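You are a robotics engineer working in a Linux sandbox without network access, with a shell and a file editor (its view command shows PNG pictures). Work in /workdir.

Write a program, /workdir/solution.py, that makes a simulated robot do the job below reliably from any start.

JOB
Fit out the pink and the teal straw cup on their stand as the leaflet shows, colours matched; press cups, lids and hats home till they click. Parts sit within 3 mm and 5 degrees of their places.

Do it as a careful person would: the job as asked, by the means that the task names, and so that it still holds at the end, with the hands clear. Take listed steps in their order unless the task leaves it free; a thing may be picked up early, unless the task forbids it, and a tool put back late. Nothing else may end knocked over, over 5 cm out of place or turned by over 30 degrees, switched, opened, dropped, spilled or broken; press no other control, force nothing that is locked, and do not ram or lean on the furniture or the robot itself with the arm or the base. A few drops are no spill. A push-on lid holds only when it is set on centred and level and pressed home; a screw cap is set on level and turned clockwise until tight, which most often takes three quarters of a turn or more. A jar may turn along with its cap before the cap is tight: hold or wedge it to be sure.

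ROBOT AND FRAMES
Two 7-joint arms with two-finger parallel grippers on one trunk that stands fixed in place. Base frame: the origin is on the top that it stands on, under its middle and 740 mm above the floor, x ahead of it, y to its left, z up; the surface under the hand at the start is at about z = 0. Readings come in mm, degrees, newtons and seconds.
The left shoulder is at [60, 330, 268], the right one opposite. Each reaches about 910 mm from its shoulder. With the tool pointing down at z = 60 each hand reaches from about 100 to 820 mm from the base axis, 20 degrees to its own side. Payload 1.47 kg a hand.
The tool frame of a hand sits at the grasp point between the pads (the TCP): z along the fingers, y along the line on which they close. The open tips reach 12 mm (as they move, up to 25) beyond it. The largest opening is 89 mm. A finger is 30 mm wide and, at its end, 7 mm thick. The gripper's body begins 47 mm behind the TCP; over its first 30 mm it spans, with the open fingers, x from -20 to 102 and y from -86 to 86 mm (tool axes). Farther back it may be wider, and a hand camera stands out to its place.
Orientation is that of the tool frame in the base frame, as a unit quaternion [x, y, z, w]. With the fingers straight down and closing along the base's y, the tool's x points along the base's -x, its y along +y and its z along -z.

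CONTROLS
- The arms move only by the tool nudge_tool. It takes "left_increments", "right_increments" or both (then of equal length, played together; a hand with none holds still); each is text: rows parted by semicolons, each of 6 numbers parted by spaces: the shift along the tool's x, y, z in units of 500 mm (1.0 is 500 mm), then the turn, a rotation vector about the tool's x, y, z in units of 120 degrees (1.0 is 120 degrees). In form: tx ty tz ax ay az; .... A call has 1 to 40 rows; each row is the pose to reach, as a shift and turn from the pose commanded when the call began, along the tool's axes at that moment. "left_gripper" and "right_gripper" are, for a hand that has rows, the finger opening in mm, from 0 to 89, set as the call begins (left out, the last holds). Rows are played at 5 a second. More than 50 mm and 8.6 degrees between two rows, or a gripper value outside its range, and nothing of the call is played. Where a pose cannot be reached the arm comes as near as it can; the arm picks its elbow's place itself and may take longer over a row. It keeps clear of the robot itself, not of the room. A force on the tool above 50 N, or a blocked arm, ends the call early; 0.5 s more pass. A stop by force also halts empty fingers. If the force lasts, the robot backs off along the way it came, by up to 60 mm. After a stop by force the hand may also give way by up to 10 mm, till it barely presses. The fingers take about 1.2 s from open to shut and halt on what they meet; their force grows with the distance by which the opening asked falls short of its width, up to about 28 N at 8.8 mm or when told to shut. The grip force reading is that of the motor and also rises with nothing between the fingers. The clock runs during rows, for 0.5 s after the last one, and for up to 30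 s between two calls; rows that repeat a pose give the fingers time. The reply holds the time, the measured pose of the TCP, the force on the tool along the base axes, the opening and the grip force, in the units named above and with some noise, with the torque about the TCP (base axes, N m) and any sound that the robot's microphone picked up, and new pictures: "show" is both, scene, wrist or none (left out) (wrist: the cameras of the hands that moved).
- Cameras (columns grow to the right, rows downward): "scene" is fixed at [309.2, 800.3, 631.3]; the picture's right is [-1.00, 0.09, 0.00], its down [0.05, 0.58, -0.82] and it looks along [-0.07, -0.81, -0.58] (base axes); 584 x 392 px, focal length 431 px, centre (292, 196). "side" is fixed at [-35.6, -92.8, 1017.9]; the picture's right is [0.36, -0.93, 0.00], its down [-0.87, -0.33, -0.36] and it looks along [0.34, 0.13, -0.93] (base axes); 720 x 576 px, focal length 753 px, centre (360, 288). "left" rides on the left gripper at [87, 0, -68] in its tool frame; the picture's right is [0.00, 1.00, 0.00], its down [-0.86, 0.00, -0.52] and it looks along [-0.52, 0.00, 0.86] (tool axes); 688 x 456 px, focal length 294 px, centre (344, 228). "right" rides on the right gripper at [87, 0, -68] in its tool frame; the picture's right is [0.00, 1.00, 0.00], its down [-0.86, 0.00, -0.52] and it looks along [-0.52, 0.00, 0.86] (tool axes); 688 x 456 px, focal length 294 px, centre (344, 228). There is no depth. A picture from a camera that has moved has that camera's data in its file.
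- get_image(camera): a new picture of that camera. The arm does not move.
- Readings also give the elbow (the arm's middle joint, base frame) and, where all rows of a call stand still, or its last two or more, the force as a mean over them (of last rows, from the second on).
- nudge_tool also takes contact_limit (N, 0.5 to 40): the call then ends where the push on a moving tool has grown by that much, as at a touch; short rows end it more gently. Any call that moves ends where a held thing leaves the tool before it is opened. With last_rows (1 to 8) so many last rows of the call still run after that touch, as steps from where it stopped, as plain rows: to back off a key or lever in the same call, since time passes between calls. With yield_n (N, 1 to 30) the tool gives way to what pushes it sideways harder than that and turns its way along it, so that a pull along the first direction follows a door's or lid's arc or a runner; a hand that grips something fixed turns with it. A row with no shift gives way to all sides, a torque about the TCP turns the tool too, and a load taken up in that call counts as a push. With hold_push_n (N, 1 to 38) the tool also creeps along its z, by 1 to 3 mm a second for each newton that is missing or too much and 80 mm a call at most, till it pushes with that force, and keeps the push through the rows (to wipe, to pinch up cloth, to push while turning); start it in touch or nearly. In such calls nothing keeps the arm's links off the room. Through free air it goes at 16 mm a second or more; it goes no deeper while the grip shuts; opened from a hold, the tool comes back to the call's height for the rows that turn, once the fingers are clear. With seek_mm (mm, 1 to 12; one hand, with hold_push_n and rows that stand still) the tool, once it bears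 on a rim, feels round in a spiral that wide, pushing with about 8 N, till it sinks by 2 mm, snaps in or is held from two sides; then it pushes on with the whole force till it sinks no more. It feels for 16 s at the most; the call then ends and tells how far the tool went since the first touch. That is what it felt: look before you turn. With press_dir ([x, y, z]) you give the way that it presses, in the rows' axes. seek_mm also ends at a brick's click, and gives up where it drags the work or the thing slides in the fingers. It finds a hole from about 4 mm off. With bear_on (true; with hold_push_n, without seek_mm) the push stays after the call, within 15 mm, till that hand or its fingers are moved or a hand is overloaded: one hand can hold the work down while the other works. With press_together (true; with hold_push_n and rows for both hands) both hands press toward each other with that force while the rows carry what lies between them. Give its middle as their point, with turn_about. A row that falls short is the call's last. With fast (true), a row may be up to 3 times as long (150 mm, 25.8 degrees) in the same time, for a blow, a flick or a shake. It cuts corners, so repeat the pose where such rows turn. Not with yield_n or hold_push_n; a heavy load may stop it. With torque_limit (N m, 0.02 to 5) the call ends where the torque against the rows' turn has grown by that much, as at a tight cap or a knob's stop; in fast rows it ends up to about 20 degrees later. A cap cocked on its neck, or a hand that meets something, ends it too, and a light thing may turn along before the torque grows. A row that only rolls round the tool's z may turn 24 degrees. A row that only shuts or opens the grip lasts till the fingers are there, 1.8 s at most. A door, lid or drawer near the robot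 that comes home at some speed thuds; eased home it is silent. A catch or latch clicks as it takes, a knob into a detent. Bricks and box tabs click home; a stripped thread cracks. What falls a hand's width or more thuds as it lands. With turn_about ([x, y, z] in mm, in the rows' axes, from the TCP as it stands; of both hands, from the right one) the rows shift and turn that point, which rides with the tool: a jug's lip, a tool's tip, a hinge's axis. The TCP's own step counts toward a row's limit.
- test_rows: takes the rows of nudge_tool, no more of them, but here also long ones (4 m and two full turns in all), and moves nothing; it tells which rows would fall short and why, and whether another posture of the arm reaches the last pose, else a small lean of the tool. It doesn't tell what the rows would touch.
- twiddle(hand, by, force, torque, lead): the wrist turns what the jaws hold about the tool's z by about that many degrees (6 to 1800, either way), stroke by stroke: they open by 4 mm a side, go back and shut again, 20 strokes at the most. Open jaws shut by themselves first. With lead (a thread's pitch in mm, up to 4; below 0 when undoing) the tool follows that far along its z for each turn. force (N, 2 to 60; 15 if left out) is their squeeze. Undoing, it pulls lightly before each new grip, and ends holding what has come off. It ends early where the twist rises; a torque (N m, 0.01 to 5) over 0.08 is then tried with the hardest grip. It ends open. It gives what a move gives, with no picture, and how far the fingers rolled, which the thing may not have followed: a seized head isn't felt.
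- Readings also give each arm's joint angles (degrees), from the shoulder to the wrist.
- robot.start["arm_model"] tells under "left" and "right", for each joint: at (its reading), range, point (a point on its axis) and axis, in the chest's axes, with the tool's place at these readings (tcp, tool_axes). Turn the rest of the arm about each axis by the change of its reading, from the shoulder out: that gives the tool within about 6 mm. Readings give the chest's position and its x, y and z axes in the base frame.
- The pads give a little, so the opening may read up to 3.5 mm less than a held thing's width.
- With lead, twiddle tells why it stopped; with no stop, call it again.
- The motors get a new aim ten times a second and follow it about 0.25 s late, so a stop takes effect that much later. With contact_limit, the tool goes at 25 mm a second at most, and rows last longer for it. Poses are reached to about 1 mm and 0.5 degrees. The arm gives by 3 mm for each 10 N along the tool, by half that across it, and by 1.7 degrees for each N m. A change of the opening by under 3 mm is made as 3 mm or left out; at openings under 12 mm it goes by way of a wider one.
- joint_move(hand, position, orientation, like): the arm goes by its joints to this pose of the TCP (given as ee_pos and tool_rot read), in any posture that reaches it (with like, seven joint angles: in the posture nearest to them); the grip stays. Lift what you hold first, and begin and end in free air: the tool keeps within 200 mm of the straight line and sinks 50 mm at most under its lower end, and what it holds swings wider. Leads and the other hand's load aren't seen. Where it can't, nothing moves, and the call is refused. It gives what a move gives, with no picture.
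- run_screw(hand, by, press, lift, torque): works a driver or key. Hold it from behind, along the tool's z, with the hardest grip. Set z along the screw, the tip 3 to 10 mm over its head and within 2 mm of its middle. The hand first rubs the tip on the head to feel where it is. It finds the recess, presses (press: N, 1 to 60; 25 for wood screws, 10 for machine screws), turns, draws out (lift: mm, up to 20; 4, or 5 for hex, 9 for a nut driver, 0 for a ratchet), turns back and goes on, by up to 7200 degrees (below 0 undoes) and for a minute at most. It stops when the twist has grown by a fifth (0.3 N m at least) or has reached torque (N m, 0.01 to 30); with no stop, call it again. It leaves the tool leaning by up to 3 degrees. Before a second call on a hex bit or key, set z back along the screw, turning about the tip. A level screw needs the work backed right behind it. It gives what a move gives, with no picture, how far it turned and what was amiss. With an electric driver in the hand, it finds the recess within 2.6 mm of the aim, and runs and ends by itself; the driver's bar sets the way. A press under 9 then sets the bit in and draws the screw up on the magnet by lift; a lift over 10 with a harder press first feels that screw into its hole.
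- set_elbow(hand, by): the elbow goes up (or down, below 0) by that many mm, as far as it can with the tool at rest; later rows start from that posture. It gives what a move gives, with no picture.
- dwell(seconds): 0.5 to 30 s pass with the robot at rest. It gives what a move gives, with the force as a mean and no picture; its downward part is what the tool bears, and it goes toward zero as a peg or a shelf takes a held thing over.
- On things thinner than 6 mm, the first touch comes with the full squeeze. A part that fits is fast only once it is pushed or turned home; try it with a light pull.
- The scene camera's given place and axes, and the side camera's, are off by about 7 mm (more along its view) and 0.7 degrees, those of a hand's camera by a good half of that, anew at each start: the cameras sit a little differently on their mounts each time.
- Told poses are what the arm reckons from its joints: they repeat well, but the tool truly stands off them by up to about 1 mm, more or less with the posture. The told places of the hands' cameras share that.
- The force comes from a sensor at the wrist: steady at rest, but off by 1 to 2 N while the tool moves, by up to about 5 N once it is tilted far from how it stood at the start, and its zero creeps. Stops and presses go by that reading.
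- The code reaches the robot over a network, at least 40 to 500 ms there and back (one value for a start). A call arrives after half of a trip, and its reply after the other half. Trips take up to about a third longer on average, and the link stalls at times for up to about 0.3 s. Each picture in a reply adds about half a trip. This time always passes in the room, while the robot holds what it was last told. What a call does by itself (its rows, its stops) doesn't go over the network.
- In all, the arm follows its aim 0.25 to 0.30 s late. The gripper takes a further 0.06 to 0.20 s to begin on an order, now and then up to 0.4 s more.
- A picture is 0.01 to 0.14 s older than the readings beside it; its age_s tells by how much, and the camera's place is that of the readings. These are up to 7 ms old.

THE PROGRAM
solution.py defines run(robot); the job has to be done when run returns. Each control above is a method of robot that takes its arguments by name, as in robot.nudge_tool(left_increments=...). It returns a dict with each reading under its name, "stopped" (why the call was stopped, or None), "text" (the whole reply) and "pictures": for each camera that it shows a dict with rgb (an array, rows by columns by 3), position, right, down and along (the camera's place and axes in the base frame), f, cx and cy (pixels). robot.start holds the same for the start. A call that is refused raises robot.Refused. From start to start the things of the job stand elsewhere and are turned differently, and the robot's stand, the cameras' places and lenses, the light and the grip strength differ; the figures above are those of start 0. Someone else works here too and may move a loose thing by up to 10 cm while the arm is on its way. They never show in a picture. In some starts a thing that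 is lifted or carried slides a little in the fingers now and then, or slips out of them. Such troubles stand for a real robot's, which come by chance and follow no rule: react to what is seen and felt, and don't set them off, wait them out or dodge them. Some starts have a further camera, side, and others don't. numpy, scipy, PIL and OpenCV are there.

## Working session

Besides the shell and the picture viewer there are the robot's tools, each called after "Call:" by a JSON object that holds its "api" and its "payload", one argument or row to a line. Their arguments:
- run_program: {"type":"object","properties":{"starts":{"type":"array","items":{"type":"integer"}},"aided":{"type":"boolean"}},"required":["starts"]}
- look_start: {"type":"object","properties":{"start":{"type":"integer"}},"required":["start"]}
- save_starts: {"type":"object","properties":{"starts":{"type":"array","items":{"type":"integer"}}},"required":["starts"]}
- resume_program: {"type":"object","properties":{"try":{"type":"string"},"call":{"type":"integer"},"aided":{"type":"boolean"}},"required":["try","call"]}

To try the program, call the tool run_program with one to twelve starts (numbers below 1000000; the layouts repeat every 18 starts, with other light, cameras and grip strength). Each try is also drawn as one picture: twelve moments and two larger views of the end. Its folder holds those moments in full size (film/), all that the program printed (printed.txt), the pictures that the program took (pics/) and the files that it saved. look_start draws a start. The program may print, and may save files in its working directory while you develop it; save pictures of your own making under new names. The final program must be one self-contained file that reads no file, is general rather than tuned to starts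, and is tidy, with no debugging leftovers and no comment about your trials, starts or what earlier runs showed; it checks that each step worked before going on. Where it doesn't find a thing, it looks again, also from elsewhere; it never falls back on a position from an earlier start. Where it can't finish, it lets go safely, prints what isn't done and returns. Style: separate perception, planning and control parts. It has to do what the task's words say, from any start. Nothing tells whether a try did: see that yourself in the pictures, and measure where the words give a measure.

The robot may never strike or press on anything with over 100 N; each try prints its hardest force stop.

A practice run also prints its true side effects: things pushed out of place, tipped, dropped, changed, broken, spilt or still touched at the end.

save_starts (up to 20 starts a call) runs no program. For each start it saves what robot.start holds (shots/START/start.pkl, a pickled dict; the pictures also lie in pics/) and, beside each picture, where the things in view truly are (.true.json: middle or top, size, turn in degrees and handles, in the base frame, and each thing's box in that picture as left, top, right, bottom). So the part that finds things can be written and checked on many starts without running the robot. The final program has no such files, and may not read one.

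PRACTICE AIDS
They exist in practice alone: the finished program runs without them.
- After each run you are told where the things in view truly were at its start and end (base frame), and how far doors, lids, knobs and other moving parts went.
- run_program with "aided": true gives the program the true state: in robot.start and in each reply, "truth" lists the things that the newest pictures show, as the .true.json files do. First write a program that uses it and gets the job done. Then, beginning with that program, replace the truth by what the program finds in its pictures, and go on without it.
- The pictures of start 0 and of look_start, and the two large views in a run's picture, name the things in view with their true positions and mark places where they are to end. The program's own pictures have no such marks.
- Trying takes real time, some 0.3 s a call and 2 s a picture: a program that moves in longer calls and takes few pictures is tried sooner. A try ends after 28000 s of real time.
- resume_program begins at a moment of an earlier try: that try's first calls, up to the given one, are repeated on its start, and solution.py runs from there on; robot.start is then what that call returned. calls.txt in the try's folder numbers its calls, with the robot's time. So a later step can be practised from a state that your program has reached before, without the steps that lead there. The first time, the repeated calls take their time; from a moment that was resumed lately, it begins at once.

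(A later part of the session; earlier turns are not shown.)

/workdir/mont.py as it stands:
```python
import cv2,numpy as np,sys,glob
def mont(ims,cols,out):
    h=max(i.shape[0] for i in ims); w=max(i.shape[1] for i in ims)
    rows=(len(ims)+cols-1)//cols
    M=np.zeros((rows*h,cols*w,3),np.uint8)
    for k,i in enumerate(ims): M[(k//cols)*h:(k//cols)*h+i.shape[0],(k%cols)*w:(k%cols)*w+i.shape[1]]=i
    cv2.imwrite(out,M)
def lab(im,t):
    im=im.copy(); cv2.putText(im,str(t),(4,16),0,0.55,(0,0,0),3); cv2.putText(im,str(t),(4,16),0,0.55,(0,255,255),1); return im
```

```bash
cd /workdir; cat src/50*.py src/55*.py
```

```text
# =====================================================================================
# Planning
# =====================================================================================

SWIVELS = (0, 30, 60, -30)
DETOURS = np.array([(0, 0, 50), (0, 0, 110), (0, 0, 180), (-70, 0, 10), (-70, 0, 60), (80, 0, 60)])
RISKY = 20.0   # The cost of what will most likely fail.
JOINT_WEIGHTS = np.array([1.0, 1.0, 0.8, 0.8, 0.5, 0.5, 0.3])


class NoWay(Exception):
    """No safe motion was found for what was asked."""


@dataclass
class Way:
    """A posture up in free air, the tool pose straight under it, and the posture at the end."""
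    posture: np.ndarray
    tool: np.ndarray
    last_posture: np.ndarray


def laden_spheres(opening, load=None):
    """Spheres round a hand and what it holds, in the tool frame."""
    spheres = hand_spheres(opening)
    spheres[-len(PALM_SPHERES):, 3] += 4
    if load is None:
        return spheres
    points = apply(load.grip, load.shape.surface(6.0))
    return np.vstack([spheres, np.c_[points, np.zeros(len(points))]])


def lowest(tools, spheres):
    return (apply(tools, spheres[:, :3])[..., 2] - spheres[:, 3]).min(-1)


def camera_tool(eye, target, roll):
    """The tool pose that puts the hand's camera at the eye, looking at the target."""
    along = unit(np.subtract(target, eye))
    right = np.cross(along, Z) if along[2] > -0.9 else -Y + along * along[1]
    right = unit(right)
    camera = pose_of(np.array([right, np.cross(along, right), along]).T, eye)
    return camera @ turn(Z, roll) @ inverse(CAMERA_MOUNT)


class Planner:
    """Finds postures and routes that keep one arm, its hand and its load clear.
    It reckons with the given opening of the fingers, else with the present one."""

    def __init__(self, world, arm, other, opening=None):
        self.world, self.arm, self.other, self.opening = world, arm, other, opening
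        self.random = np.random.default_rng(0)

    def hand_gaps(self, tools, spheres, skip=()):
        """The least distance from spheres in the tool frame to the things, for each tool pose."""
        return self.world.gaps(apply(tools, spheres[:, :3]), spheres[:, 3], skip).min(-1)

    def arm_gaps(self, postures):
        """The least distance from the arm to the things, the room and the rest of the robot."""
        chain = self.arm.chain
        links = chain.links(postures)
        centres, radii = chain.sphere_centres(links), chain.spheres[:, 3]
        free = chain.owners >= 1
        gaps = self.world.gaps(centres[:, free], radii[free]).min(1)
        hand = coarse_hand(self.opening or self.arm.opening)
        centres = np.hstack([centres, apply(links[:, 7] @ chain.rest_tool, hand[:, :3])])
        radii, owners = np.r_[radii, hand[:, 3]], np.r_[chain.owners, np.full(len(hand), 7)]

        def least(moving, others, other_radii):
            apart = centres[:, moving, None] - others[..., None, :, :]
            apart = np.sqrt(np.einsum('...i,...i', apart, apart))
            return (apart - radii[moving, None] - other_radii).min((1, 2))

        fixed = np.vstack([MAST_SPHERES, self.other.room()])
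        trunk, forearm = owners <= 3, owners == 4
        return np.min([gaps, least(owners >= 3, fixed[:, :3], fixed[:, 3]) - 10,
                       least(owners >= 6, centres[:, trunk], radii[trunk]),
                       least(owners >= 7, centres[:, forearm], radii[forearm])], axis=0)

    def postures(self, tools, near=None):
        """The best posture for each tool pose, and its cost, infinite where there is none."""
        near = self.arm.posture if near is None else near
        options, valid = self.arm.chain.solutions(tools, SWIVELS)
        costs = np.full(valid.shape, np.inf)
        if valid.any():
            found = options[valid]
            gaps = self.arm_gaps(found)
            room = np.degrees(self.arm.chain.joint_room(found))
            wrist_not_bent_down = np.exp(-(np.degrees(found[:, 5]).clip(0) / 16) ** 2)
            cost = (6 * np.exp(-gaps / 15) + 6 * np.exp(-room / 8) + 3 * wrist_not_bent_down
                    + 0.3 * np.abs(found - near) @ JOINT_WEIGHTS + 0.4 * np.abs(found[:, 4]))
            costs[valid] = np.where(gaps > 12, cost, np.inf)
        rows, best = np.arange(len(tools)), costs.argmin(1)
        return options[rows, best], costs[rows, best] + RISKY * self.crowding(tools)

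    def crowding(self, tools):
        """How likely the robot is to refuse its hand this near to the foot of the arm."""
        hand = coarse_hand(self.opening or self.arm.opening)
        foot = FOOT_SPHERES[:, :3] + self.arm.chain.points[0] * [1, 1, 0]
        apart = np.linalg.norm(apply(tools, hand[:, :3])[:, :, None] - foot, axis=-1)
        return ramp((apart - hand[:, 3:] - FOOT_SPHERES[:, 3]).min((1, 2)), 10, -5)

    def glide(self, posture, *tools):
        """The posture after straight tool moves through these poses, or None if unsafe."""
        chain, passed = self.arm.chain, [posture]
        for goal in tools:
            for tool in line_between(chain.tool(passed[-1])[0], goal, 25.0):
                reached, miss = chain.solve(passed[-1][None], tool[None], 6)
                if miss[0] > 0.5 or np.abs(reached[0] - passed[-1]).max() > np.radians(22):
                    return None
                passed.append(reached[0])
        passed = np.array(passed)
        if chain.joint_room(passed).min() < np.radians(3) or self.arm_gaps(passed).min() < 6:
            return None
        return passed[-1]

    def above(self, tool, spheres):
        """The pose over this one at which the hand may travel."""
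        rise = max(0.0, self.world.safe_height + 25 - lowest(tool, spheres))
        return moved(tool, Z * rise)

    def way_down(self, posture, tools, spheres):
        """The way from the travelling height through these tool poses, or None. It ends in the
        given posture if that can be reached so, else it starts in the best one."""
        top = self.above(tools[0], spheres)
        gaps = self.hand_gaps(np.linspace(tools[0], top, 9), spheres)
        if gaps.min() < min(gaps[0] - 1, 8):
            return None
        high = self.glide(posture, *tools[-2::-1], top)
        if high is None:
            (high,), (cost,) = self.postures(top[None])
            posture = self.glide(high, *tools) if np.isfinite(cost) else None
        return None if posture is None else Way(high, tools[0], posture)

    def viewpoints(self, tools, costs):
        """Yields ways to the best of these tool poses, first those that are easy to get to."""
        spheres = laden_spheres(self.arm.opening, self.arm.load)
        costs = np.where(self.hand_gaps(tools, spheres) > 20, costs, np.inf)
        order, hard = np.argsort(costs)[:np.isfinite(costs).sum()], []
        for first in range(0, min(len(order), 360), 60):
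            batch = order[first:first + 60]
            postures, efforts = self.postures(tools[batch])
            totals = efforts + costs[batch] + 0.4 * np.abs(postures - self.arm.posture) @ JOINT_WEIGHTS
            for best in np.argsort(totals)[:min(6, np.isfinite(totals).sum())]:
                way = self.way_down(postures[best], [tools[batch[best]]], spheres)
                if way is not None and self.route(way.posture, spreads=(0,)):
                    yield way
                elif way is not None:
                    hard.append(way)
        yield from hard

    def overhead(self, eye, target):
        rolls = np.arange(-60, 61, 15)
        nearby = [(0, 0, 0), (-25, 0, 0), (25, 0, 0), (0, -30, 0), (0, 30, 0), (0, 0, 40)]
        tools = np.vstack([camera_tool(np.add(eye, off), target, 180 + rolls) for off in nearby])
        return self.viewpoints(tools, np.add.outer(np.linalg.norm(nearby, axis=1) / 15,
                                                  np.abs(rolls) / 50).ravel())

    def sidelong(self, target, other_eye, skip):
        """Ways to look from the side at a point and at what the other hand holds there,
        unlike the view from the other eye."""
        azimuths, rises, distances = np.array(list(product(
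            np.radians(np.arange(0, 360, 15)), np.radians([22, 34, 48]), (200, 245, 300)))).T
        ways = np.c_[np.cos(rises) * np.cos(azimuths), np.cos(rises) * np.sin(azimuths),
                     np.sin(rises)]
        sights = target + ways[:, None] * np.arange(45, 200, 12)[:, None]
        robot = self.other.spheres()
        gaps = np.minimum(self.world.gaps(sights, skip=skip).min(1),
                          (np.linalg.norm(sights[:, :, None] - robot[:, :3], axis=-1)
                           - robot[:, 3]).min((1, 2)))
        costs = 6 * np.exp(-np.maximum(gaps, -10) / 10) + (distances - 200) / 50 + rises
        other_way = unit(other_eye - target)
        costs += 3 * (ways @ other_way) ** 4 + 3 * (unit(ways[:, :2]) @ unit(other_way[:2])) ** 4
        costs += 1.5 * (1 - ways[:, 1] * np.sign(self.arm.chain.points[0, 1]))
        eyes, load = target + ways * distances[:, None], self.other.load
        if load is not None:
            points = apply(load.pose, self.random.choice(load.shape.edges.point, 60))
            costs += [9 * screened(points, eye, robot).mean() ** 2 for eye in eyes]
        rolls = np.array([0, 180, 135, 225, 90, 270])
        tools = np.vstack([camera_tool(eye, target, rolls) for eye in eyes])
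        return self.viewpoints(tools, np.add.outer(costs, [0, 0, 0.3, 0.3, 0.5, 0.5]).ravel())

    def gaps(self, postures):
        tools = self.arm.chain.tool(postures)
        spheres = laden_spheres(self.arm.opening, self.arm.load)
        return np.min([self.arm_gaps(postures), self.hand_gaps(tools, spheres),
                       lowest(tools, spheres) - self.world.safe_height], axis=0)

    def route(self, goal, spreads=(0, 10, 18, 28, 40)):
        """Postures to pass through, by joint moves, from the present one to the goal; none if
        there is no clear route. Detours are drawn at random, with these spreads in degrees."""
        chain, ends = self.arm.chain, np.array([self.arm.posture, goal])
        end_gaps = self.gaps(ends)
        nodes, needs = list(ends), list(np.minimum(end_gaps - 2, 20))
        direct = np.linspace(*ends, 3)
        offered = np.vstack([chain.solve(direct, moved(chain.tool(direct), detour), 12)[0]
                             for detour in DETOURS])
        seeds, blocked, free = offered, set(), set()
        for spread in spreads:
            if spread:
                first, second = seeds[self.random.integers(len(seeds), size=(2, 90))]
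                offered = (first + self.random.random((90, 1)) * (second - first)
                           + np.radians(spread) * self.random.normal(size=(90, 7)))
            usable = (chain.joint_room(offered) > np.radians(4)) & (self.gaps(offered) > 20)
            nodes += list(offered[usable][:25])
            needs += [18.0] * (len(nodes) - len(needs))
            path = self.search(np.array(nodes), needs, blocked, free)
            if path is not None:
                return [stop for a, b in zip(path, path[1:]) for stop in self.split(a, b)]
        return []

    def search(self, nodes, needs, blocked, free):
        """The shortest clear path from node 0 to node 1; edges are checked when wanted."""
        lengths = np.linalg.norm((nodes[:, None] - nodes) * JOINT_WEIGHTS, axis=-1) + 0.25
        for _ in range(60):
            for a, b in blocked:
                lengths[a, b] = lengths[b, a] = np.inf
            before = csgraph.dijkstra(lengths, indices=1, return_predecessors=True)[1]
            if before[0] < 0:
                return None
            path = [0]
            while path[-1] != 1:
                path.append(before[path[-1]])
            for a, b in zip(path, path[1:]):
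                if (a, b) not in free and not self.edge_clear(nodes[[a, b]], needs[a], needs[b]):
                    blocked.add((a, b))
                    break
                free.add((a, b))
            else:
                return nodes[path]
        return None

    def edge_clear(self, ends, need_first, need_last):
        count = int(np.abs(ends[1] - ends[0]) @ (600, 600, 450, 450, 280, 280, 130) / 16) + 3
        travel = np.linspace(0, 1, count)
        needs = np.min([need_first + 0.6 * np.arange(count), np.full(count, 18.0),
                        need_last + 0.6 * np.arange(count)[::-1]], axis=0)
        postures = ends[0] + travel[:, None] * (ends[1] - ends[0])
        coarse = slice(2, None, 5)
        return ((self.gaps(postures[coarse]) >= needs[coarse]).all()
                and (self.gaps(postures) >= needs).all())

    def split(self, start, end):
        """Cuts a joint move into pieces over which the tool stays near a straight line."""
        places = self.arm.chain.tool(np.linspace(start, end, 9))[:, :3, 3]
        bulge = np.linalg.norm(places - np.linspace(places[0], places[-1], 9), axis=1).max()
        sink = min(places[0, 2], places[-1, 2]) - places[:, 2].min()
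        if bulge < 120 and sink < 30:
            return [end]
        middle = (start + end) / 2
        return self.split(start, middle) + self.split(middle, end)



PITCHES = (0, *(sign * pitch for pitch in (8, 15, 22, *range(30, 151, 15)) for sign in (1, -1)))
STAND_OFF = 45.0      # From where the hand last looks at a part to where it shuts on it.
HOVER = 18.0          # From the mouth of a fit to where a part is lined up with it.
SLACKS = (3, 7, 12)   # How far over its place a part that does not click may be let go.
PUT_DOWN_TILTS = {'handles': (58, 95), 'straw': (90,), 'charm': (0,), 'hat': (0, 106)}
RELEASE = 9.0         # How far the fingers open to let go.


@dataclass
class Grasp:
    """How to take a part. hold is the tool's pose in the part's frame."""
    cost: float
    pinch: Pinch
    hold: np.ndarray
    opening: float
    posture: np.ndarray = None
    way: Way = None


@lru_cache(maxsize=500)
def pad_layouts(kind, pinch, pitch):
    """Tool poses, pitched from the part's axis, that lay the pads on a pinch; their costs."""
    tip, span = tip_depth(pinch.width), pinch.top - pinch.bottom
    centres = np.linspace(pinch.bottom, pinch.top, 2 * int(np.ceil(span / 13)) + 1)[1::2]
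    offsets = (0, -4, 4, -8, 8, -11, 11) if pitch and pinch.spread < 8 else (0,)
    tools = np.array([shift(z=centre) @ turn(Y, 180 + pitch) @ shift(-aside, 0, depth - tip)
                      for centre in centres for aside in offsets
                      for depth in (1, 2, 3, 4, 5.5, 7.5, 10, 14, 19)])
    lines = np.linspace(Z * pinch.bottom, Z * pinch.top, 41) + X * pinch.spread * np.array([[[-1]], [[1]]])
    x, _, z = np.moveaxis(apply(inverse(tools)[:, None], lines), -1, 0)
    within = np.minimum(PAD_HALF_WIDTH - np.abs(x), np.minimum(tip - z, z - tip + PAD_LENGTH)).min(1)
    length = (within > 0).mean(1) * span
    costs = 4 * np.maximum(1 - length / min(span, 24), 0) + 4 * np.exp(-within.max(1) / 2.5)
    if kind.name == 'cup' and pitch:
        middle = (lines[0, :, 2] * (within > 0)).sum(1) / np.maximum((within > 0).sum(1), 1)
        costs += np.abs(middle - kind.shape.middle[2]) / 20
    usable = length > 0.4 * min(span, 24)
    return tools[usable], costs[usable] + pinch.cost


def makeshift_pinches(part):
    """Level pinches on a part as it lies, wherever its two outermost points face each other."""
    points, pinches = apply(part.pose, part.shape.edges.point), []
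    for facing in turn(Z, np.arange(0, 180, 15)):
        seen = apply(inverse(facing), points)
        ends = np.array([seen[side > side.max() - 0.3].mean(0) for side in (-seen[:, 1], seen[:, 1])])
        aside, width, _ = np.abs(ends[1] - ends[0])
        frame = inverse(part.pose) @ facing @ shift(*ends.mean(0)[:2], ends[:, 2].min())
        if width < FULL_OPENING - 12 and aside < min(width / 2, 15):
            pinches.append(Pinch(width, -1, 1, (0, 180), frame, 4 * aside / width, aside / 2, True))
    return pinches


def tightness(gaps, least):
    """The cost of coming so near to something."""
    return np.where(gaps > least, 2.5 * np.exp(-np.maximum(gaps - least, 0) / 1.5), np.inf)


def awkwardness(tools):
    """A leaning tool is worse than an upright one, above all with one finger the lower."""
    return (degrees_between(tools[:, :3, 2], -Z) / 70) ** 2 + 6 * tools[:, 2, 1] ** 2


class GraspPlanner:
    """Finds how one arm can take a part by one pinch and bring it to one of its goals without
    letting go. The part has to come down onto the goal from entry above it."""

    def __init__(self, planner, part, pinch, goals, entry):
        self.part, self.pinch, self.goals, self.entry = part, pinch, goals, entry
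        self.kind = KINDS[part.name]
        self.openings = np.minimum(pinch.width + np.array([18, 12, 7]), FULL_OPENING)
        self.planner = Planner(planner.world, planner.arm, planner.other, self.openings[0])
        self.all_round = not (self.kind.period or pinch.makeshift)
        self.slacks = [slack for slack in SLACKS
                       if not entry or (slack <= entry / 3 and not self.kind.purchase)]

    def offers(self, pitch, shunned):
        """For each azimuth at this pitch the best grasp, the cheapest first."""
        layouts, layout_costs = pad_layouts(self.kind, self.pinch, pitch)
        frames = self.pinch.frame @ turn(Z, self.pinch.azimuths)
        offers, place_costs = [], None
        for frame in frames[(self.part.pose @ frames @ layouts[0])[:, 2, 2] < 0.1]:
            holds = frame @ layouts
            costs, openings = self.pick_costs(holds)
            if not np.isfinite(costs).any():
                continue
            if place_costs is None or not self.all_round:
                place_costs = self.place_costs(self.squared(holds))[0].min(0)
            costs += layout_costs + place_costs + abs(pitch) / 45
            costs += sum(4 * (np.linalg.norm(holds[0, :3, :3] - other.hold[:3, :3]) < 0.6)
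                         for other in shunned)
            best = costs.argmin()
            if np.isfinite(costs[best]):
                offers.append(Grasp(costs[best], self.pinch, holds[best], openings[best]))
        if offers:
            tools = self.part.pose @ np.array([offer.hold for offer in offers])
            postures, efforts = self.planner.postures(tools)
            for offer, posture, effort in zip(offers, postures, efforts + awkwardness(tools)):
                offer.posture, offer.cost = posture, offer.cost + effort
        return sorted(offers, key=lambda offer: offer.cost)

    def squared(self, holds):
        """Holds on a round part, turned about its axis till they close along its y."""
        if not self.all_round:
            return holds
        return turn(Z, np.degrees(np.arctan2(holds[..., 0, 1], holds[..., 1, 1]))) @ holds

    def own_gaps(self, holds, spheres):
        """The least distance from spheres on the tool to the part itself."""
        centres = apply(holds, spheres[:, :3])
        distances = self.part.shape.distance(centres.reshape(-1, 3)).reshape(centres.shape[:-1])
        return (distances - spheres[:, 3]).min(-1)

    def pick_costs(self, holds):
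        """For each hold the cost of reaching it where the part lies, and the opening to use."""
        planner, tools, skip = self.planner, self.part.pose @ holds, (self.part,)
        palm = np.vstack([PALM_SPHERES, (0, 0, -52, 5)])
        costs = np.where(self.own_gaps(holds, palm) > 8, 0.0, np.inf)
        costs += tightness(planner.hand_gaps(tools, laden_spheres(self.pinch.width), skip), 0.6)
        eyes = (tools @ shift(z=-STAND_OFF) @ CAMERA_MOUNT)[:, :3, 3]
        sights = np.linspace(self.part.middle, eyes, 12)[1:]
        costs += 2 * (planner.world.gaps(sights, skip=skip).min(0) < 1)
        usable = np.flatnonzero(np.isfinite(costs))
        options = np.full((3, len(holds)), np.inf)
        for option, opening, narrowness in zip(options, self.openings, (0, 0.4, 1.5)):
            if len(usable):
                spheres = np.vstack([carried(shift(z=-back), laden_spheres(opening))
                                     for back in (0, STAND_OFF)])
                gaps = np.minimum(planner.hand_gaps(tools[usable], spheres, skip),
                                  self.own_gaps(holds[usable], spheres))
                option[usable] = narrowness + tightness(gaps, 1.5)
        return costs + options.min(0), self.openings[options.argmin(0)]

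    def place_costs(self, holds, least=1.0):
        """The cost of letting go at each goal with each hold, and a posture for each goal."""
        tools, width = self.goals[:, None] @ holds, self.pinch.width
        spheres = np.vstack([laden_spheres(width), laden_spheres(width + RELEASE)])
        own_gaps = self.own_gaps(holds, laden_spheres(width + RELEASE))
        costs = np.inf
        for slack in (0, *self.slacks):
            gaps = self.planner.hand_gaps(moved(tools, Z * slack), spheres, (self.part,))
            costs = np.minimum(costs, 6 * slack / max(self.entry, 10)
                               + tightness(np.minimum(gaps, own_gaps), least))
            if (gaps > least + 2).all():
                break
        postures = np.zeros((len(self.goals), 7))
        usable = np.flatnonzero(np.isfinite(costs).any(1))
        if len(usable):
            samples = tools[usable, costs[usable].argmin(1)]
            postures[usable], efforts = self.planner.postures(samples)
            costs[usable] += (efforts + awkwardness(samples))[:, None]
        return costs, postures

    def laden(self, hold):
        return laden_spheres(self.pinch.width, replace(self.part, grip=inverse(hold)))

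    def deliveries(self, hold, least=1.0):
        """Yields ways down to over a goal with the part in this hold, the best first."""
        hold = self.squared(hold)
        costs, postures = self.place_costs(hold[None], least)
        for goal in np.argsort(costs[:, 0])[:min(6, np.isfinite(costs).sum())]:
            last = self.goals[goal] @ hold
            way = self.planner.way_down(
                postures[goal], [moved(last, Z * (self.entry + HOVER)), last], self.laden(hold))
            if way is not None:
                yield way

    def find_way(self, grasp):
        """Whether the arm can come to the part, lift it, and come down with it at a goal."""
        planner, tool, laden = self.planner, self.part.pose @ grasp.hold, self.laden(grasp.hold)
        grasp.way = planner.way_down(grasp.posture, [tool @ shift(z=-STAND_OFF), tool],
                                     laden_spheres(grasp.opening))
        if grasp.way is None:
            return False
        lift = line_between(tool, planner.above(tool, laden), 12.0)
        gaps = planner.hand_gaps(np.array([tool, *lift]), laden, (self.part,))
        return (gaps.min() > min(gaps[0], 0) - 2
                and planner.glide(grasp.way.last_posture, lift[-1]) is not None
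                and any(self.deliveries(grasp.hold)))


def best_grasp(planners, shunned):
    """The best grasp whose ways are free, if possible unlike the shunned ones; or None."""
    best, bound = None, np.inf
    groups = [(planner.pinch.cost + abs(pitch) / 45 + 3, planner, pitch)
              for planner, pitch in product(planners, PITCHES)]
    for least_cost, planner, pitch in sorted(groups, key=lambda group: group[0]):
        if least_cost > bound:
            break
        for grasp in planner.offers(pitch, shunned)[:5]:
            if grasp.cost < bound and planner.find_way(grasp):
                best, bound = grasp, grasp.cost
    return best


def roomier(world, part):
    """The level shifts that would slide a part to where it has more room, each with its gain."""
    points = apply(part.pose, part.shape.surface(6.0)) + Z * 1.5
    across = level_y(part.pose)[:3, 1]
    ways = unit(turn(Z, np.arange(0, 360, 15))[:, :3, :3] @ (across * [1, 1, 0]))
    shifts = np.vstack([ways * length for length in (35, 65, 95)])
    passed = np.linspace(0, shifts, 10, axis=1)[:, :, None] + points
    gaps = world.gaps(passed, skip=(part,)).min(2)
    room = sum(world.gaps(passed[:, (0, -1)] + Z * rise, skip=(part,)).mean(2) for rise in (25, 90))
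    gains = room[:, 1] - room[:, 0]
    usable = (gaps.min(1) > np.minimum(gaps[:, 0], 0) - 0.5) & (gains > 4)
    return shifts[usable], gains[usable]


def shoves(planner, part):
    """Yields ways down to beside a part, and on along the stroke by which the shut fingers
    push it to where it has more room."""
    spheres, points = laden_spheres(0), apply(part.pose, part.shape.edges.point)
    leans = np.vstack(turn(Z, np.arange(0, 360, 30))[:, None] @ turn(Y, (180, 160, 200, 140, 220, 125)))
    lows = apply(leans, spheres[:, :3]) - Z * spheres[:, 3:]
    toes = [low[low[:, 2] < low[:, 2].min() + 1].mean(0) for low in lows]
    poised = moved(leans, np.r_[part.middle[:2], points[:, 2].min() + 3] - toes)
    offers = []
    for motion, gain in zip(*roomier(planner.world, part)):
        behind = unit(motion) * (((points - part.middle) @ unit(motion)).min() - 22)
        starts, stroke = moved(poised, behind), motion + unit(motion) * 12
        gaps = np.min([planner.hand_gaps(starts, spheres)]
                      + [planner.hand_gaps(moved(starts, step), spheres, (part,))
                         for step in np.linspace(0, stroke, 8)], axis=0)
        costs = (tightness(gaps, 1.0) + awkwardness(starts) - gain / 8
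                 + 3 * (1 - np.abs(starts[:, :3, 1] @ unit(motion))))
        offers += [(cost, start, moved(start, stroke))
                   for cost, start in zip(costs, starts) if np.isfinite(cost)]
    for _, start, end in sorted(offers, key=lambda offer: offer[0])[:60]:
        (posture,), (cost,) = planner.postures(end[None])
        way = planner.way_down(posture, [start, end], spheres) if cost < RISKY else None
        if way is not None:
            yield way


def turns_of(kind, pose):
    """The poses in which a part looks as it does in this one."""
    return pose @ turn(Z, np.arange(0, 360, kind.period or 15))


def place_of(kind, colour, stack):
    """Where a part belongs, going by where its mate is now."""
    stand, mate = stack['stand'].pose, stack[kind.mate].pose
    if kind.mate == 'stand':
        return stand @ shift(SEAT_OFFSETS[colour], 0, STAND_TOP + kind.seat)
    place = mate @ shift(z=kind.seat - KINDS[kind.mate].seat)
    if kind.name == 'charm':
        top = mate @ shift(z=STRAW.high[2])
        place = shift(*(top[:2, 3] + place[:2, 3]) / 2, place[2, 3])
    return place @ turn(Z, heading(stand) - heading(place))


def mouth_of(kind, colour, stack):
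    """The point just over where a part enters its fit."""
    return apply(place_of(kind, colour, stack), [Z * (kind.entry + 5)])[0]


def upright_place(kind, stack):
    """Where a part belongs on the axis of a cup."""
    return shift(*stack['cup'].pose[:2, 3], STAND_TOP + kind.seat)


def pressing_tool(kind, place, poised=False):
    """The tool pose with the finger tips on a part's purchase, or poised clear above the part."""
    height = kind.shape.high[2] + 27 if poised else kind.purchase.height
    return place @ shift(z=height + tip_depth(kind.purchase.opening)) @ turn(Y, 180)


def nearest_turn(kind, place, pose):
    """Of the poses that are as good as place, the one that is turned least from pose."""
    yaw = heading(inverse(place) @ pose)
    return place @ turn(Z, yaw - (wrapped(yaw, kind.period) if kind.period else 0))


def free_spot(world, part, side):
    """The middle of a flat and empty patch of the table or a board, on an arm's side."""
    cell = 5.0
    x, y = np.meshgrid(np.arange(130, 520, cell), np.arange(-520, 520, cell), indexing='ij')
    heights = np.array([4, 11, 16, 22, 40, 55, 90])
    points = np.stack(np.broadcast_arrays(x[..., None], y[..., None], heights), -1)
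    filled = world.gaps(points, skip=(part,)) < 2.5
    clear = ~filled[..., 1:].any(-1)
    room = cell * sum(ndimage.distance_transform_edt(np.pad(clear & level, 1))[1:-1, 1:-1]
                      for level in (filled[..., 0], ~filled[..., 0]))
    merit = (np.minimum(room, part.shape.reach + 45)
             - 0.08 * np.hypot(x - 340, y - (250 if side == 'left' else -220)))
    best = np.unravel_index(merit.argmax(), merit.shape)
    return x[best], y[best], BOARD_TOP * filled[best][0]


def as_it_lies(world, part, side):
    """The poses on a free spot in which a part leans as it does now."""
    underside = apply(part.pose, part.shape.edges.point)[:, 2].min()
    return (shift(*free_spot(world, part, side)) @ turn(Z, np.arange(0, 360, 30))
            @ moved(part.pose, -np.r_[part.middle[:2], underside]))


def resting_places(world, part, side):
    """Yields sets of poses in which a part can be put down for a while, the handiest first."""
    kind = KINDS[part.name]
    for board in world.named('board'):
        if part.name == 'handles' and board.colour == part.colour:
            post = board.pose @ shift(*board.shape.solids[1].centre[:2], 12)
            yield post @ turn(Z, np.arange(0, 360, 15))
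    spot = shift(*free_spot(world, part, side))
    for tilt in PUT_DOWN_TILTS.get(part.name, (0, 90)):
        pose = rest_poses(kind, tilt, 0.0)[0]
        if not tilt:
            yield turns_of(kind, spot @ pose)
            continue
        pose = pose if kind.period else level_y(pose)
        yield np.vstack([spot @ turn(Z, np.arange(0, 360, 30)) @ pose @ roll
                         for roll in turn(Z, (0, 180))])
```

```bash
cd /workdir; ls runs | tail -8; cd runs/030_start211; ls; awk -F'[# ]+' '{print}' dev.txt | grep -nE '^#?7[0-9][0-9]|^#?8[0-9][0-9]' | head -5; tail -60 dev.txt | cut -c1-220
```

```text
029_start206
029_start207
030_start210
030_start211
030_start212
030_start213
030_start214
030_start215
calls.txt
dev.txt
film
film.png
pics
printed.txt
replies.txt
solution.py
views.pkl
230:#700 still <stand [300.1, -3.9, 12.7] t0.0 h176> <stand [300.0, -4.1, 12.6] t0.0 h175> [0.59/300]
231:#700 still <charmt [231.7, 0.8, 149.7] t0.2 h-169> <charmt [231.9, 0.8, 149.8] t0.2 h-169> [0.71/265]
232:#702 still <charmt [231.9, 0.8, 149.8] t0.2 h-169> <charmt [231.9, 0.8, 149.9] t0.2 h-169> [0.72/263]
233:#702 still <charmt [231.9, 0.8, 149.9] t0.2 h-169> <charmt [231.9, 0.8, 150.0] t0.2 h-169> [0.71/526]
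234:#711 held [-0.28, 0.64, -0.34, 0.43, 0.35, 0.33] [0.56/275] true [232.0, 1.0, 217.0] t0 y-125.0
#742 search []
#743 TROUBLE NoWay('no way to take the hat')
#743 === GRASP <hatp [226.0, -327.6, 21.1] t0.1 h0>  cost 14.5 w19 open37 lean 8/8 grip [11.4, -0.0, 27.1] cpu 482
#748 still <hatp [226.0, -327.6, 21.1] t0.1 h0> <hatp [227.7, -328.8, 21.1] t0.0 h-0> [0.48/64]
#751 still <hatp [227.7, -328.8, 21.1] t0.0 h-0> <hatp [227.6, -327.7, 21.2] t0.0 h-0> [0.68/82]
#751 still <hatp [227.6, -327.7, 21.2] t0.0 h-0> <hatp [227.7, -328.4, 21.1] t0.0 h-0> [0.58/159]
#759 REFUSED joint_move right [527.0, -112.0, 341.0] [45.0, -19.0, -11.0, 139.0, 83.0, -0.0, 116.0] from [45.7, -31.1, -22.5, 153.1, 157.5, -59.7, 113.2] it found no way there; nothing
#761 REFUSED joint_move right [527.0, -112.0, 341.0] [45.0, -19.0, -11.0, 139.0, 83.0, -0.0, 116.0] from [41.9, -24.3, -14.3, 145.1, 122.6, -29.1, 112.5] it found no way there; nothing
#764 REFUSED joint_move right [367.0, -2.0, 242.0] [44.0, -8.0, -0.0, 124.0, 8.0, 59.0, 119.0] from [43.2, -19.3, -10.0, 138.7, 83.1, 0.3, 116.2] it found no way there; nothing
#768 held [-0.19, 1.79, -1.31, -0.81, -0.22, 0.01] [0.47/81] true [368.0, -11.0, 227.0] t1 y78.0
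#768 still <stand [300.2, -4.0, 12.3] t0.0 h175> <stand [300.1, -3.8, 12.4] t0.0 h176> [0.54/435]
#773 held [-0.02, 0.26, 1.17, 2.74, 0.66, -0.04] [0.42/133] true [368.0, -11.0, 227.0] t1 y78.0
#773 lineup <hatp [368.0, -10.8, 227.9] t4.5 h175> true [368.0, -11.0, 227.0] t1 y78.0 [0.44/132] [0.59/915] [0.62/458] [0.75/85] <strawp [368.1, -9.6, 112.8] t0.4 h115> true [368.0, -10.0, 113.0] t0 y-119.0
#778 held [-0.03, -0.2, -0.08, 0.09, 0.08, -0.01] [0.43/137] true [368.0, -11.0, 226.0] t4 y77.0
#778 lineup <hatp [368.2, -11.2, 226.8] t1.1 h175> true [368.0, -11.0, 226.0] t4 y77.0 [0.42/128] [0.58/874] [0.63/443] [0.74/87] <strawp [368.3, -10.9, 113.0] t0.1 h115> true [368.0, -10.0, 113.0] t0 y-119.0
#781 felt 1.5
#784 pushed -0.5 False
#790 result <hatp [368.7, -9.5, 199.5] t0.7 h175> true [369.0, -10.0, 199.0] t1 y78.0 off [0.11, 0.48, 0.34, 0.64, 0.52, 0.0] [0.51/170]
#800 pressed -3.9 [-2.8, 2.4, 20.1] 17.2 True
#804 lean 1.0 -2.1 true [369.0, -9.0, 199.0] t1 y70.0 true [368.0, -9.0, 136.0] t0 y-95.0
#818 lean -0.5 -1.5 true [369.0, -10.0, 199.0] t0 y70.0 true [368.0, -9.0, 136.0] t0 y-95.0
#819 === GRASP <hatt [204.1, 353.2, 14.2] t62.3 h-1>  cost 5.3 w19 open37 lean 32/30 grip [6.4, 0.0, 24.7] cpu 515
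#823 still <hatt [204.1, 353.2, 14.2] t62.3 h-1> <hatt [204.4, 352.7, 14.1] t62.3 h-1> [0.68/77]
#826 still <hatt [204.4, 352.7, 14.1] t62.3 h-1> <hatt [203.1, 346.9, 14.0] t62.1 h-0> [0.06/79]
#826 still <hatt [204.4, 352.7, 14.1] t62.3 h-1> <hatt [203.9, 352.7, 14.1] t62.5 h-1> [0.39/151]
#845 still <stand [299.8, -3.5, 12.4] t0.0 h175> <stand [300.2, -3.9, 12.2] t0.0 h176> [0.66/1040]
#845 still <hatt [203.9, 352.7, 14.1] t62.5 h-1> <hatt [201.2, 347.3, 14.2] t62.3 h-1> [0.01/158]
#845 search [('hat', 7)] <hatt [137.6, 381.0, 7.9] t109.1 h85>
#845 TROUBLE Mishap('the hat is not seen where it was')
#845 === GRASP <hatt [137.6, 381.0, 7.9] t109.1 h176> REGRASP cost 36.6 w20.408591068593864 open38 lean 30/81 grip [0.1, -1.3, 22.0] cpu 615
#849 still <hatt [137.6, 381.0, 7.9] t109.1 h176> <hatt [137.2, 380.5, 7.4] t108.5 h175> [0.71/87]
#852 still <hatt [137.2, 380.5, 7.4] t108.5 h175> <hatt [136.2, 380.0, 7.1] t106.8 h175> [0.72/109]
#852 still <hatt [136.2, 380.0, 7.1] t106.8 h175> <hatt [136.7, 380.2, 6.9] t105.9 h175> [0.72/198]
#853 TROUBLE Mishap('the left arm was stopped: out of reach')
#853 === GRASP <hatt [136.7, 380.2, 6.9] t105.9 h175> REGRASP cost 43.1 w20.633924199701198 open39 lean 30/78 grip [-0.1, -1.5, 22.6] cpu 701
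#857 still <hatt [136.7, 380.2, 6.9] t105.9 h175> <hatt [136.7, 380.1, 6.5] t106.3 h175> [0.76/86]
#860 still <hatt [136.7, 380.1, 6.5] t106.3 h175> <hatt [135.5, 379.9, 6.7] t105.7 h175> [0.72/103]
#860 still <hatt [135.5, 379.9, 6.7] t105.7 h175> <hatt [136.3, 380.0, 6.7] t105.7 h175> [0.73/192]
#861 TROUBLE Mishap('the left arm was stopped: out of reach')
#861 === GRASP <hatt [136.3, 380.0, 6.7] t105.7 h175> REGRASP cost 47.4 w20.639717350800595 open39 lean 30/77 grip [-0.1, -1.5, 22.7] cpu 783
#862 TROUBLE Mishap('the left arm was stopped: out of reach')
#862 === GRASP <hatt [136.3, 380.0, 6.7] t105.7 h175> REGRASP cost 51.5 w20.639717350800595 open39 lean 30/77 grip [-0.1, -1.5, 22.7] cpu 873
#863 TROUBLE Mishap('the left arm was stopped: out of reach')
#863 === GRASP <hatt [136.3, 380.0, 6.7] t105.7 h175> REGRASP cost 55.5 w20.639717350800595 open39 lean 30/77 grip [-0.1, -1.5, 22.7] cpu 959
#864 TROUBLE Mishap('the left arm was stopped: out of reach')
#864 === GRASP <hatt [136.3, 380.0, 6.7] t105.7 h175> REGRASP cost 59.5 w20.639717350800595 open39 lean 30/77 grip [-0.1, -1.5, 22.7] cpu 1042
#865 TROUBLE Mishap('the left arm was stopped: out of reach')
#865 === GRASP <hatt [136.3, 380.0, 6.7] t105.7 h175> REGRASP cost 63.5 w20.639717350800595 open39 lean 30/77 grip [-0.1, -1.5, 22.7] cpu 1126
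#866 TROUBLE Mishap('the left arm was stopped: out of reach')
#866 === GRASP <hatt [136.3, 380.0, 6.7] t105.7 h175> REGRASP cost 67.5 w20.639717350800595 open39 lean 30/77 grip [-0.1, -1.5, 22.7] cpu 1207
#867 TROUBLE Mishap('the left arm was stopped: out of reach')
#867 === GRASP <hatt [136.3, 380.0, 6.7] t105.7 h175> REGRASP cost 71.5 w20.639717350800595 open39 lean 30/77 grip [-0.1, -1.5, 22.7] cpu 1293
#868 TROUBLE Mishap('the left arm was stopped: out of reach')
#868 === GRASP <hatt [136.3, 380.0, 6.7] t105.7 h175> REGRASP cost 75.5 w20.639717350800595 open39 lean 30/77 grip [-0.1, -1.5, 22.7] cpu 1385
#869 TROUBLE Mishap('the left arm was stopped: out of reach')
#869 === GRASP <hatt [136.3, 380.0, 6.7] t105.7 h175> REGRASP cost 79.5 w20.639717350800595 open39 lean 30/77 grip [-0.1, -1.5, 22.7] cpu 1482
#873 still <hatt [136.3, 380.0, 6.7] t105.7 h175> <hatt [136.5, 380.1, 6.3] t106.1 h175> [0.77/85]
#874 TROUBLE Mishap('the left arm was stopped: out of reach')
#874 FAILED hat 7 the left arm was stopped: out of reach
#876 END cpu 1484
```

```bash
cd /workdir; cat devlog.py; cat rp.py; cat dv.py
```

```text
# ---- dev only
import pickle, time, re
_LOG = {'f': None, 'calls': 0, 'truth': None, 't0': time.process_time(), 'views': []}
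def _fmt(a):
    if isinstance(a, Thing):
        return f"<{a.name}{COLOUR_NAMES.get(a.colour,'')[:1]} {a.middle.round(1).tolist()} t{degrees_between(a.pose[:3,2],Z):.1f} h{heading(a.pose):.0f}>"
    if isinstance(a, Fit): return f'[{a.support:.2f}/{a.count}]'
    if isinstance(a, np.ndarray): return str(a.round(2).tolist())
    return str(a)
def note(*a):
    if _LOG['f'] is None: _LOG['f'] = open('dev.txt', 'w')
    print(f"#{_LOG['calls']}", *map(_fmt, a), file=_LOG['f'], flush=True)
def _tw(a, b): return twist_between(a, b) * [1, 1, 1, 57.3, 57.3, 57.3]
def _true(thing):
    key = {'handles': 'ring'}.get(thing.name, thing.name)
    c = [t for t in _LOG['truth'] or [] if t['name'].split()[-1] == key]
    if not c: return ''
    t = min(c, key=lambda t: np.linalg.norm(t['centre'] - thing.middle))
    return f"true {t['centre']} t{t['tilt']} y{t['yaw']}"
def note_view(worker, view):
    _LOG['views'].append(dict(call=_LOG['calls'], side=worker.arm.side, tool=view.tool, error=view.lens.error, gains=view.lens.gains, screens=view.screens,
        things=[(t.name, t.colour, t.pose, t.grip) for t in worker.world.things], truth=_LOG['truth']))
    pickle.dump(_LOG['views'], open('views.pkl', 'wb'))
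def note_grasp(part, g, direct):
    t = part.pose @ g.hold
    note('=== GRASP', part, '' if direct else 'REGRASP', f'cost {g.cost:.1f} w{g.pinch.width} open{g.opening:.0f} lean {degrees_between(t[:3,2],-Z):.0f}/{degrees_between(g.hold[:3,2],-Z):.0f}', 'grip', inverse(g.hold)[:3, 3].round(1), f"cpu {time.process_time()-_LOG['t0']:.0f}")
def note_lineup(part, before, stack, fits):
    m = stack[KINDS[part.name].mate]; note('lineup', part, _true(part), *fits, m, _true(m))
def note_result(part, place, fits):
    note('result', part, _true(part), 'off', (inverse(place) @ part.pose)[:3, 3], *fits)
class Recorder:
    def __init__(s, robot): s.robot = robot; s.start = robot.start; s.Refused = robot.Refused; s.f = open('replies.txt', 'w')
    def __getattr__(s, name):
        def call(**k):
            try: r = getattr(s.robot, name)(**k)
            except s.Refused as e:
                _LOG['calls'] += 1; note('REFUSED', name, k.get('hand'), np.round(k.get('position', 0)), np.round(k.get('like', 0)), 'from', s.__dict__.get('last', {}).get(f"{k.get('hand')}_joint angles"), str(e)[:30]); raise
            _LOG['calls'] += 1
            if 'left_joint angles' in r: s.last = r
            if r.get('truth') is not None: _LOG['truth'] = r['truth']
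            args = {a: (f'{b.count(";")+1} rows to {[round(float(x)*m,1) for x,m in zip(b.split(";")[-1].split(),(500,)*3+(120,)*3)]}' if 'increments' in a else b) for a, b in k.items() if a not in ('orientation', 'like', 'position')}
            side = k.get('hand') or next((a.split('_')[0] for a in k if 'increments' in a), None) or s.__dict__.get('side'); s.side = side
            extra = [l for l in r['text'].split('\n') if not re.match(r'(time|left_|right_|chest|truth|head pan)', l)]
            print(f"#{_LOG['calls']}", name, args, *([r['time']] + [r[f'{side}_{n}'] for n in ('ee_pos', 'contact_force', 'ft_torque', 'gripper_width', 'grasp_force') + (('joint angles',) if name == 'joint_move' else ())] if side and 'time' in r else []), 'STOP ' + r['stopped'] if r['stopped'] else '', extra if name != 'get_image' else '', file=s.f, flush=True)
            return r
        return call

def guarded(f):
    import traceback
    try: f()
    except Exception as e:
        note(traceback.format_exc()); print('EXC', repr(e)[:150])
    note('END cpu', round(time.process_time()))
    return True
"""job state from a run's view record"""
from dv import *
from fake import Fake
import re
def job_at(run,call):
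    d,R=run_views(run); lay=int(d.split('start')[-1])%18
    job=Job(Fake(lay,M)); c=max(k for k in R if k<=call); r=R[c]
    W=job.world; W.things=[Thing(n,BOARDS[c] if n=='board' else LEAFLET if n=='leaflet' else KINDS[n].shape,p,c,g) for n,c,p,g in r['things']]
    W.safe_height=125; job.stand=W.named('stand')[0]
    W.right_wall=min(-485,min(t.pose[1,3] for t in W.things if t.name=='board')-300)
    job.stacks={}
    for col in COLOURS:
        seat=apply(job.stand.pose,[[SEAT_OFFSETS[col],0,0]])[0]; job.stacks[col]={'stand':job.stand}
        for k in PARTS:
            for t in W.named(k.name):
                if np.linalg.norm((t.pose[:3,3]-seat)[:2])<8 and t.grip is None: job.stacks[col][k.name]=t
    for line in open(d+'/replies.txt'):
        m=re.match(r"#(\d+) joint_move \{'hand': '(\w+)'.*\[([-\d., ]+)\]  \[",line)
        if m and int(m[1])<=call:
            job.robot.q[m[2]]=np.radians(np.array(m[3].split(','),float))
    for w in job.workers.values(): w.arm.read(job.robot.reply()); w.arm.aim=w.arm.pose
    return job

def hold_state(run, call):
    """job with the holder at its pose in the first view at or after call, the helper as it was at call"""
    d,R=run_views(run); c=min(k for k in R if k>=call); job=job_at(run,call); r=R[c]
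    job.world.things=[Thing(n,BOARDS[c] if n=='board' else LEAFLET if n=='leaflet' else KINDS[n].shape,p,c,g) for n,c,p,g in r['things']]
    W=job.world; job.stand=W.named('stand')[0]
    for col in COLOURS:
        seat=apply(job.stand.pose,[[SEAT_OFFSETS[col],0,0]])[0]; job.stacks[col]={'stand':job.stand}
        for k in PARTS:
            for t in W.named(k.name):
                if np.linalg.norm((t.pose[:3,3]-seat)[:2])<8 and t.grip is None: job.stacks[col][k.name]=t
    w=job.workers[r['side']]; a=w.arm; part=next(t for t in W.things if t.grip is not None)
    q=job.robot.q[a.side]
    for T in line_between(a.chain.tool(q)[0], r['tool'], 20.0): q=a.chain.solve(q[None],T[None],10)[0][0]
    job.robot.q[a.side]=q; a.load=part; w.pinch=KINDS[part.name].pinches[0]; job.robot.w[a.side]=w.pinch.width; a.opening=max(w.pinch.width-10,0)
    a.read(job.robot.reply()); a.aim=a.pose
    col=min(COLOURS,key=lambda col:np.linalg.norm(apply(job.stand.pose,[[SEAT_OFFSETS[col],0,0]])[0][:2]-part.pose[:2,3]))
    return job,w,KINDS[part.name],col
"""dev helpers"""
import pickle,cv2,numpy as np,time
import sol as M
from sol import *
from mont import *
KN={'boot':'BOOT','cup':'CUP','ring':'HANDLES','lid':'LID','straw':'STRAW','charm':'CHARM','hat':'HAT','stand':'STAND'}
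def load(path):
    st,log=pickle.load(open(path,'rb')); L={'left':Lens(),'right':Lens()}; V=[];T=[]
    for l in log:
        p=l[2]; C=pose_of(Rotation.from_matrix(np.array([p['right'],p['down'],p['along']]).T).as_matrix(),p['position'])
        tool=l[4] if len(l)>4 else C@inverse(CAMERA_MOUNT)
        v=View(p,L[l[0]],tool,carried(tool,finger_spheres(l[1]))); v.raw=p['rgb']; v.side=l[0]; V.append(v)
        for t in l[3] or []:
            if not any(o['name']==t['name'] and np.linalg.norm(np.subtract(o['centre'],t['centre']))<30 for o in T): T.append(t)
    return st,V,T,L
def from_truth(t):
    k=t['name'].split()[-1]
    if k not in KN: return None
    sh=getattr(M,KN[k]); col=PINK if 'pink' in t['name'] else TEAL if 'teal' in t['name'] else None
    P=shift(*t['centre'])@turn(Z,t['yaw'])@turn(Y,t['tilt'])@shift(*-sh.middle)
    return Thing({'ring':'handles'}.get(k,k),sh,P,col)
def overlay(view,things,scene=None,box=None,zoom=4,edges=True,reach=2):
    im=cv2.cvtColor(view.raw if hasattr(view,'raw') else np.clip(view.rgb,0,255).astype(np.uint8),cv2.COLOR_RGB2BGR)
    if box is None: box=(0,0,im.shape[1],im.shape[0])
    x0,y0,x1,y1=[int(round(b)) for b in box]
    A=np.array([[zoom,0,-x0*zoom+(zoom-1)/2],[0,zoom,-y0*zoom+(zoom-1)/2]],float)
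    out=cv2.warpAffine(im,A,(int((x1-x0)*zoom),int((y1-y0)*zoom)),flags=cv2.INTER_CUBIC)
    for t in things:
        c=contour_of(t,view,scene or things)
        if not len(c.points): continue
        px=view.project(apply(t.pose,c.points))[0]; f,cl=find_edges(c,reach)
        for p,q,w in zip(px,f,cl):
            P=A@np.r_[p,1]; Q=A@np.r_[q,1]
            if edges and w>0.2: cv2.line(out,tuple((P*16).astype(int)),tuple((Q*16).astype(int)),(0,0,255),1,cv2.LINE_AA,4)
            cv2.circle(out,tuple((P*16).astype(int)),int(16*(0.9 if zoom>=2 else 0.5)),(0,255,255) if w>0.2 else (255,80,0),-1,cv2.LINE_AA,4)
    return out
def crop(view,t,scene,size=340,pad=1.15,**k):
    px=view.project(apply(t.pose,t.shape.edges.point))[0]; c=(px.min(0)+px.max(0))/2; r=max(int(np.ptp(px,axis=0).max()/2*pad),12)
    c=np.round(c); return overlay(view,[t],scene,(c[0]-r,c[1]-r,c[0]+r,c[1]+r),size/(2*r),**k)
def tw(a,b): return (twist_between(a,b)*[1,1,1,57.3,57.3,57.3]).round(2)
np.set_printoptions(suppress=True,linewidth=160)

def start_views(st,L):
    T={h:pose_of(Rotation.from_quat(st[h+"_tool_rot"]).as_matrix(),st[h+"_ee_pos"]) for h in L}
    return [View(st["pictures"][h],L[h],T[h],carried(T[h],finger_spheres(88.8))) for h in ("left","right")]
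    return [View(st['pictures'][h],L[h],pose_of(Rotation.from_quat(st[h+'_tool_rot']).as_matrix(),st[h+'_ee_pos']),88.8) for h in ('left','right')]

import glob
def run_views(run):
    d=glob.glob(f'runs/*{run}*')[0]; return d,{v['call']:v for v in pickle.load(open(d+'/views.pkl','rb'))}
def get_view(run,call,lenses=None):
    d,R=run_views(run); r=R[call]
    f=[x for x in sorted(glob.glob(f'{d}/pics/*.png'),key=lambda x:int(x.split('/')[-1].split('_')[0])) if '/000_' not in x][list(R).index(call)-len(R)]
    rgb=cv2.cvtColor(cv2.imread(f),cv2.COLOR_BGR2RGB)
    lens=Lens(r['error'] if lenses is None else lenses[r['side']],r['gains'])
    v=View({'rgb':rgb,'f':294.1,'cx':344.,'cy':228.},lens,r['tool'],r['screens']); v.raw=rgb; v.side=r['side']; v.truth=r['truth']
    things=[Thing(n,BOARDS[c] if n=='board' else LEAFLET if n=='leaflet' else KINDS[n].shape,p,c,g) for n,c,p,g in r['things']]
    return v,things
def pick(things,name,colour=None,near=None):
    c=[t for t in things if t.name==name and (colour is None or t.colour==colour)]
    return c[0] if near is None else min(c,key=lambda t:np.linalg.norm(t.middle-near))
def sheet(ims,cols=3):
    h=max(i.shape[0] for i in ims); w=max(i.shape[1] for i in ims)
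    ims=[cv2.copyMakeBorder(i,0,h-i.shape[0],0,w-i.shape[1],cv2.BORDER_CONSTANT) for i in ims]
    ims+= [0*ims[0]]*(-len(ims)%cols)
    return np.vstack([np.hstack(ims[k:k+cols]) for k in range(0,len(ims),cols)])
```

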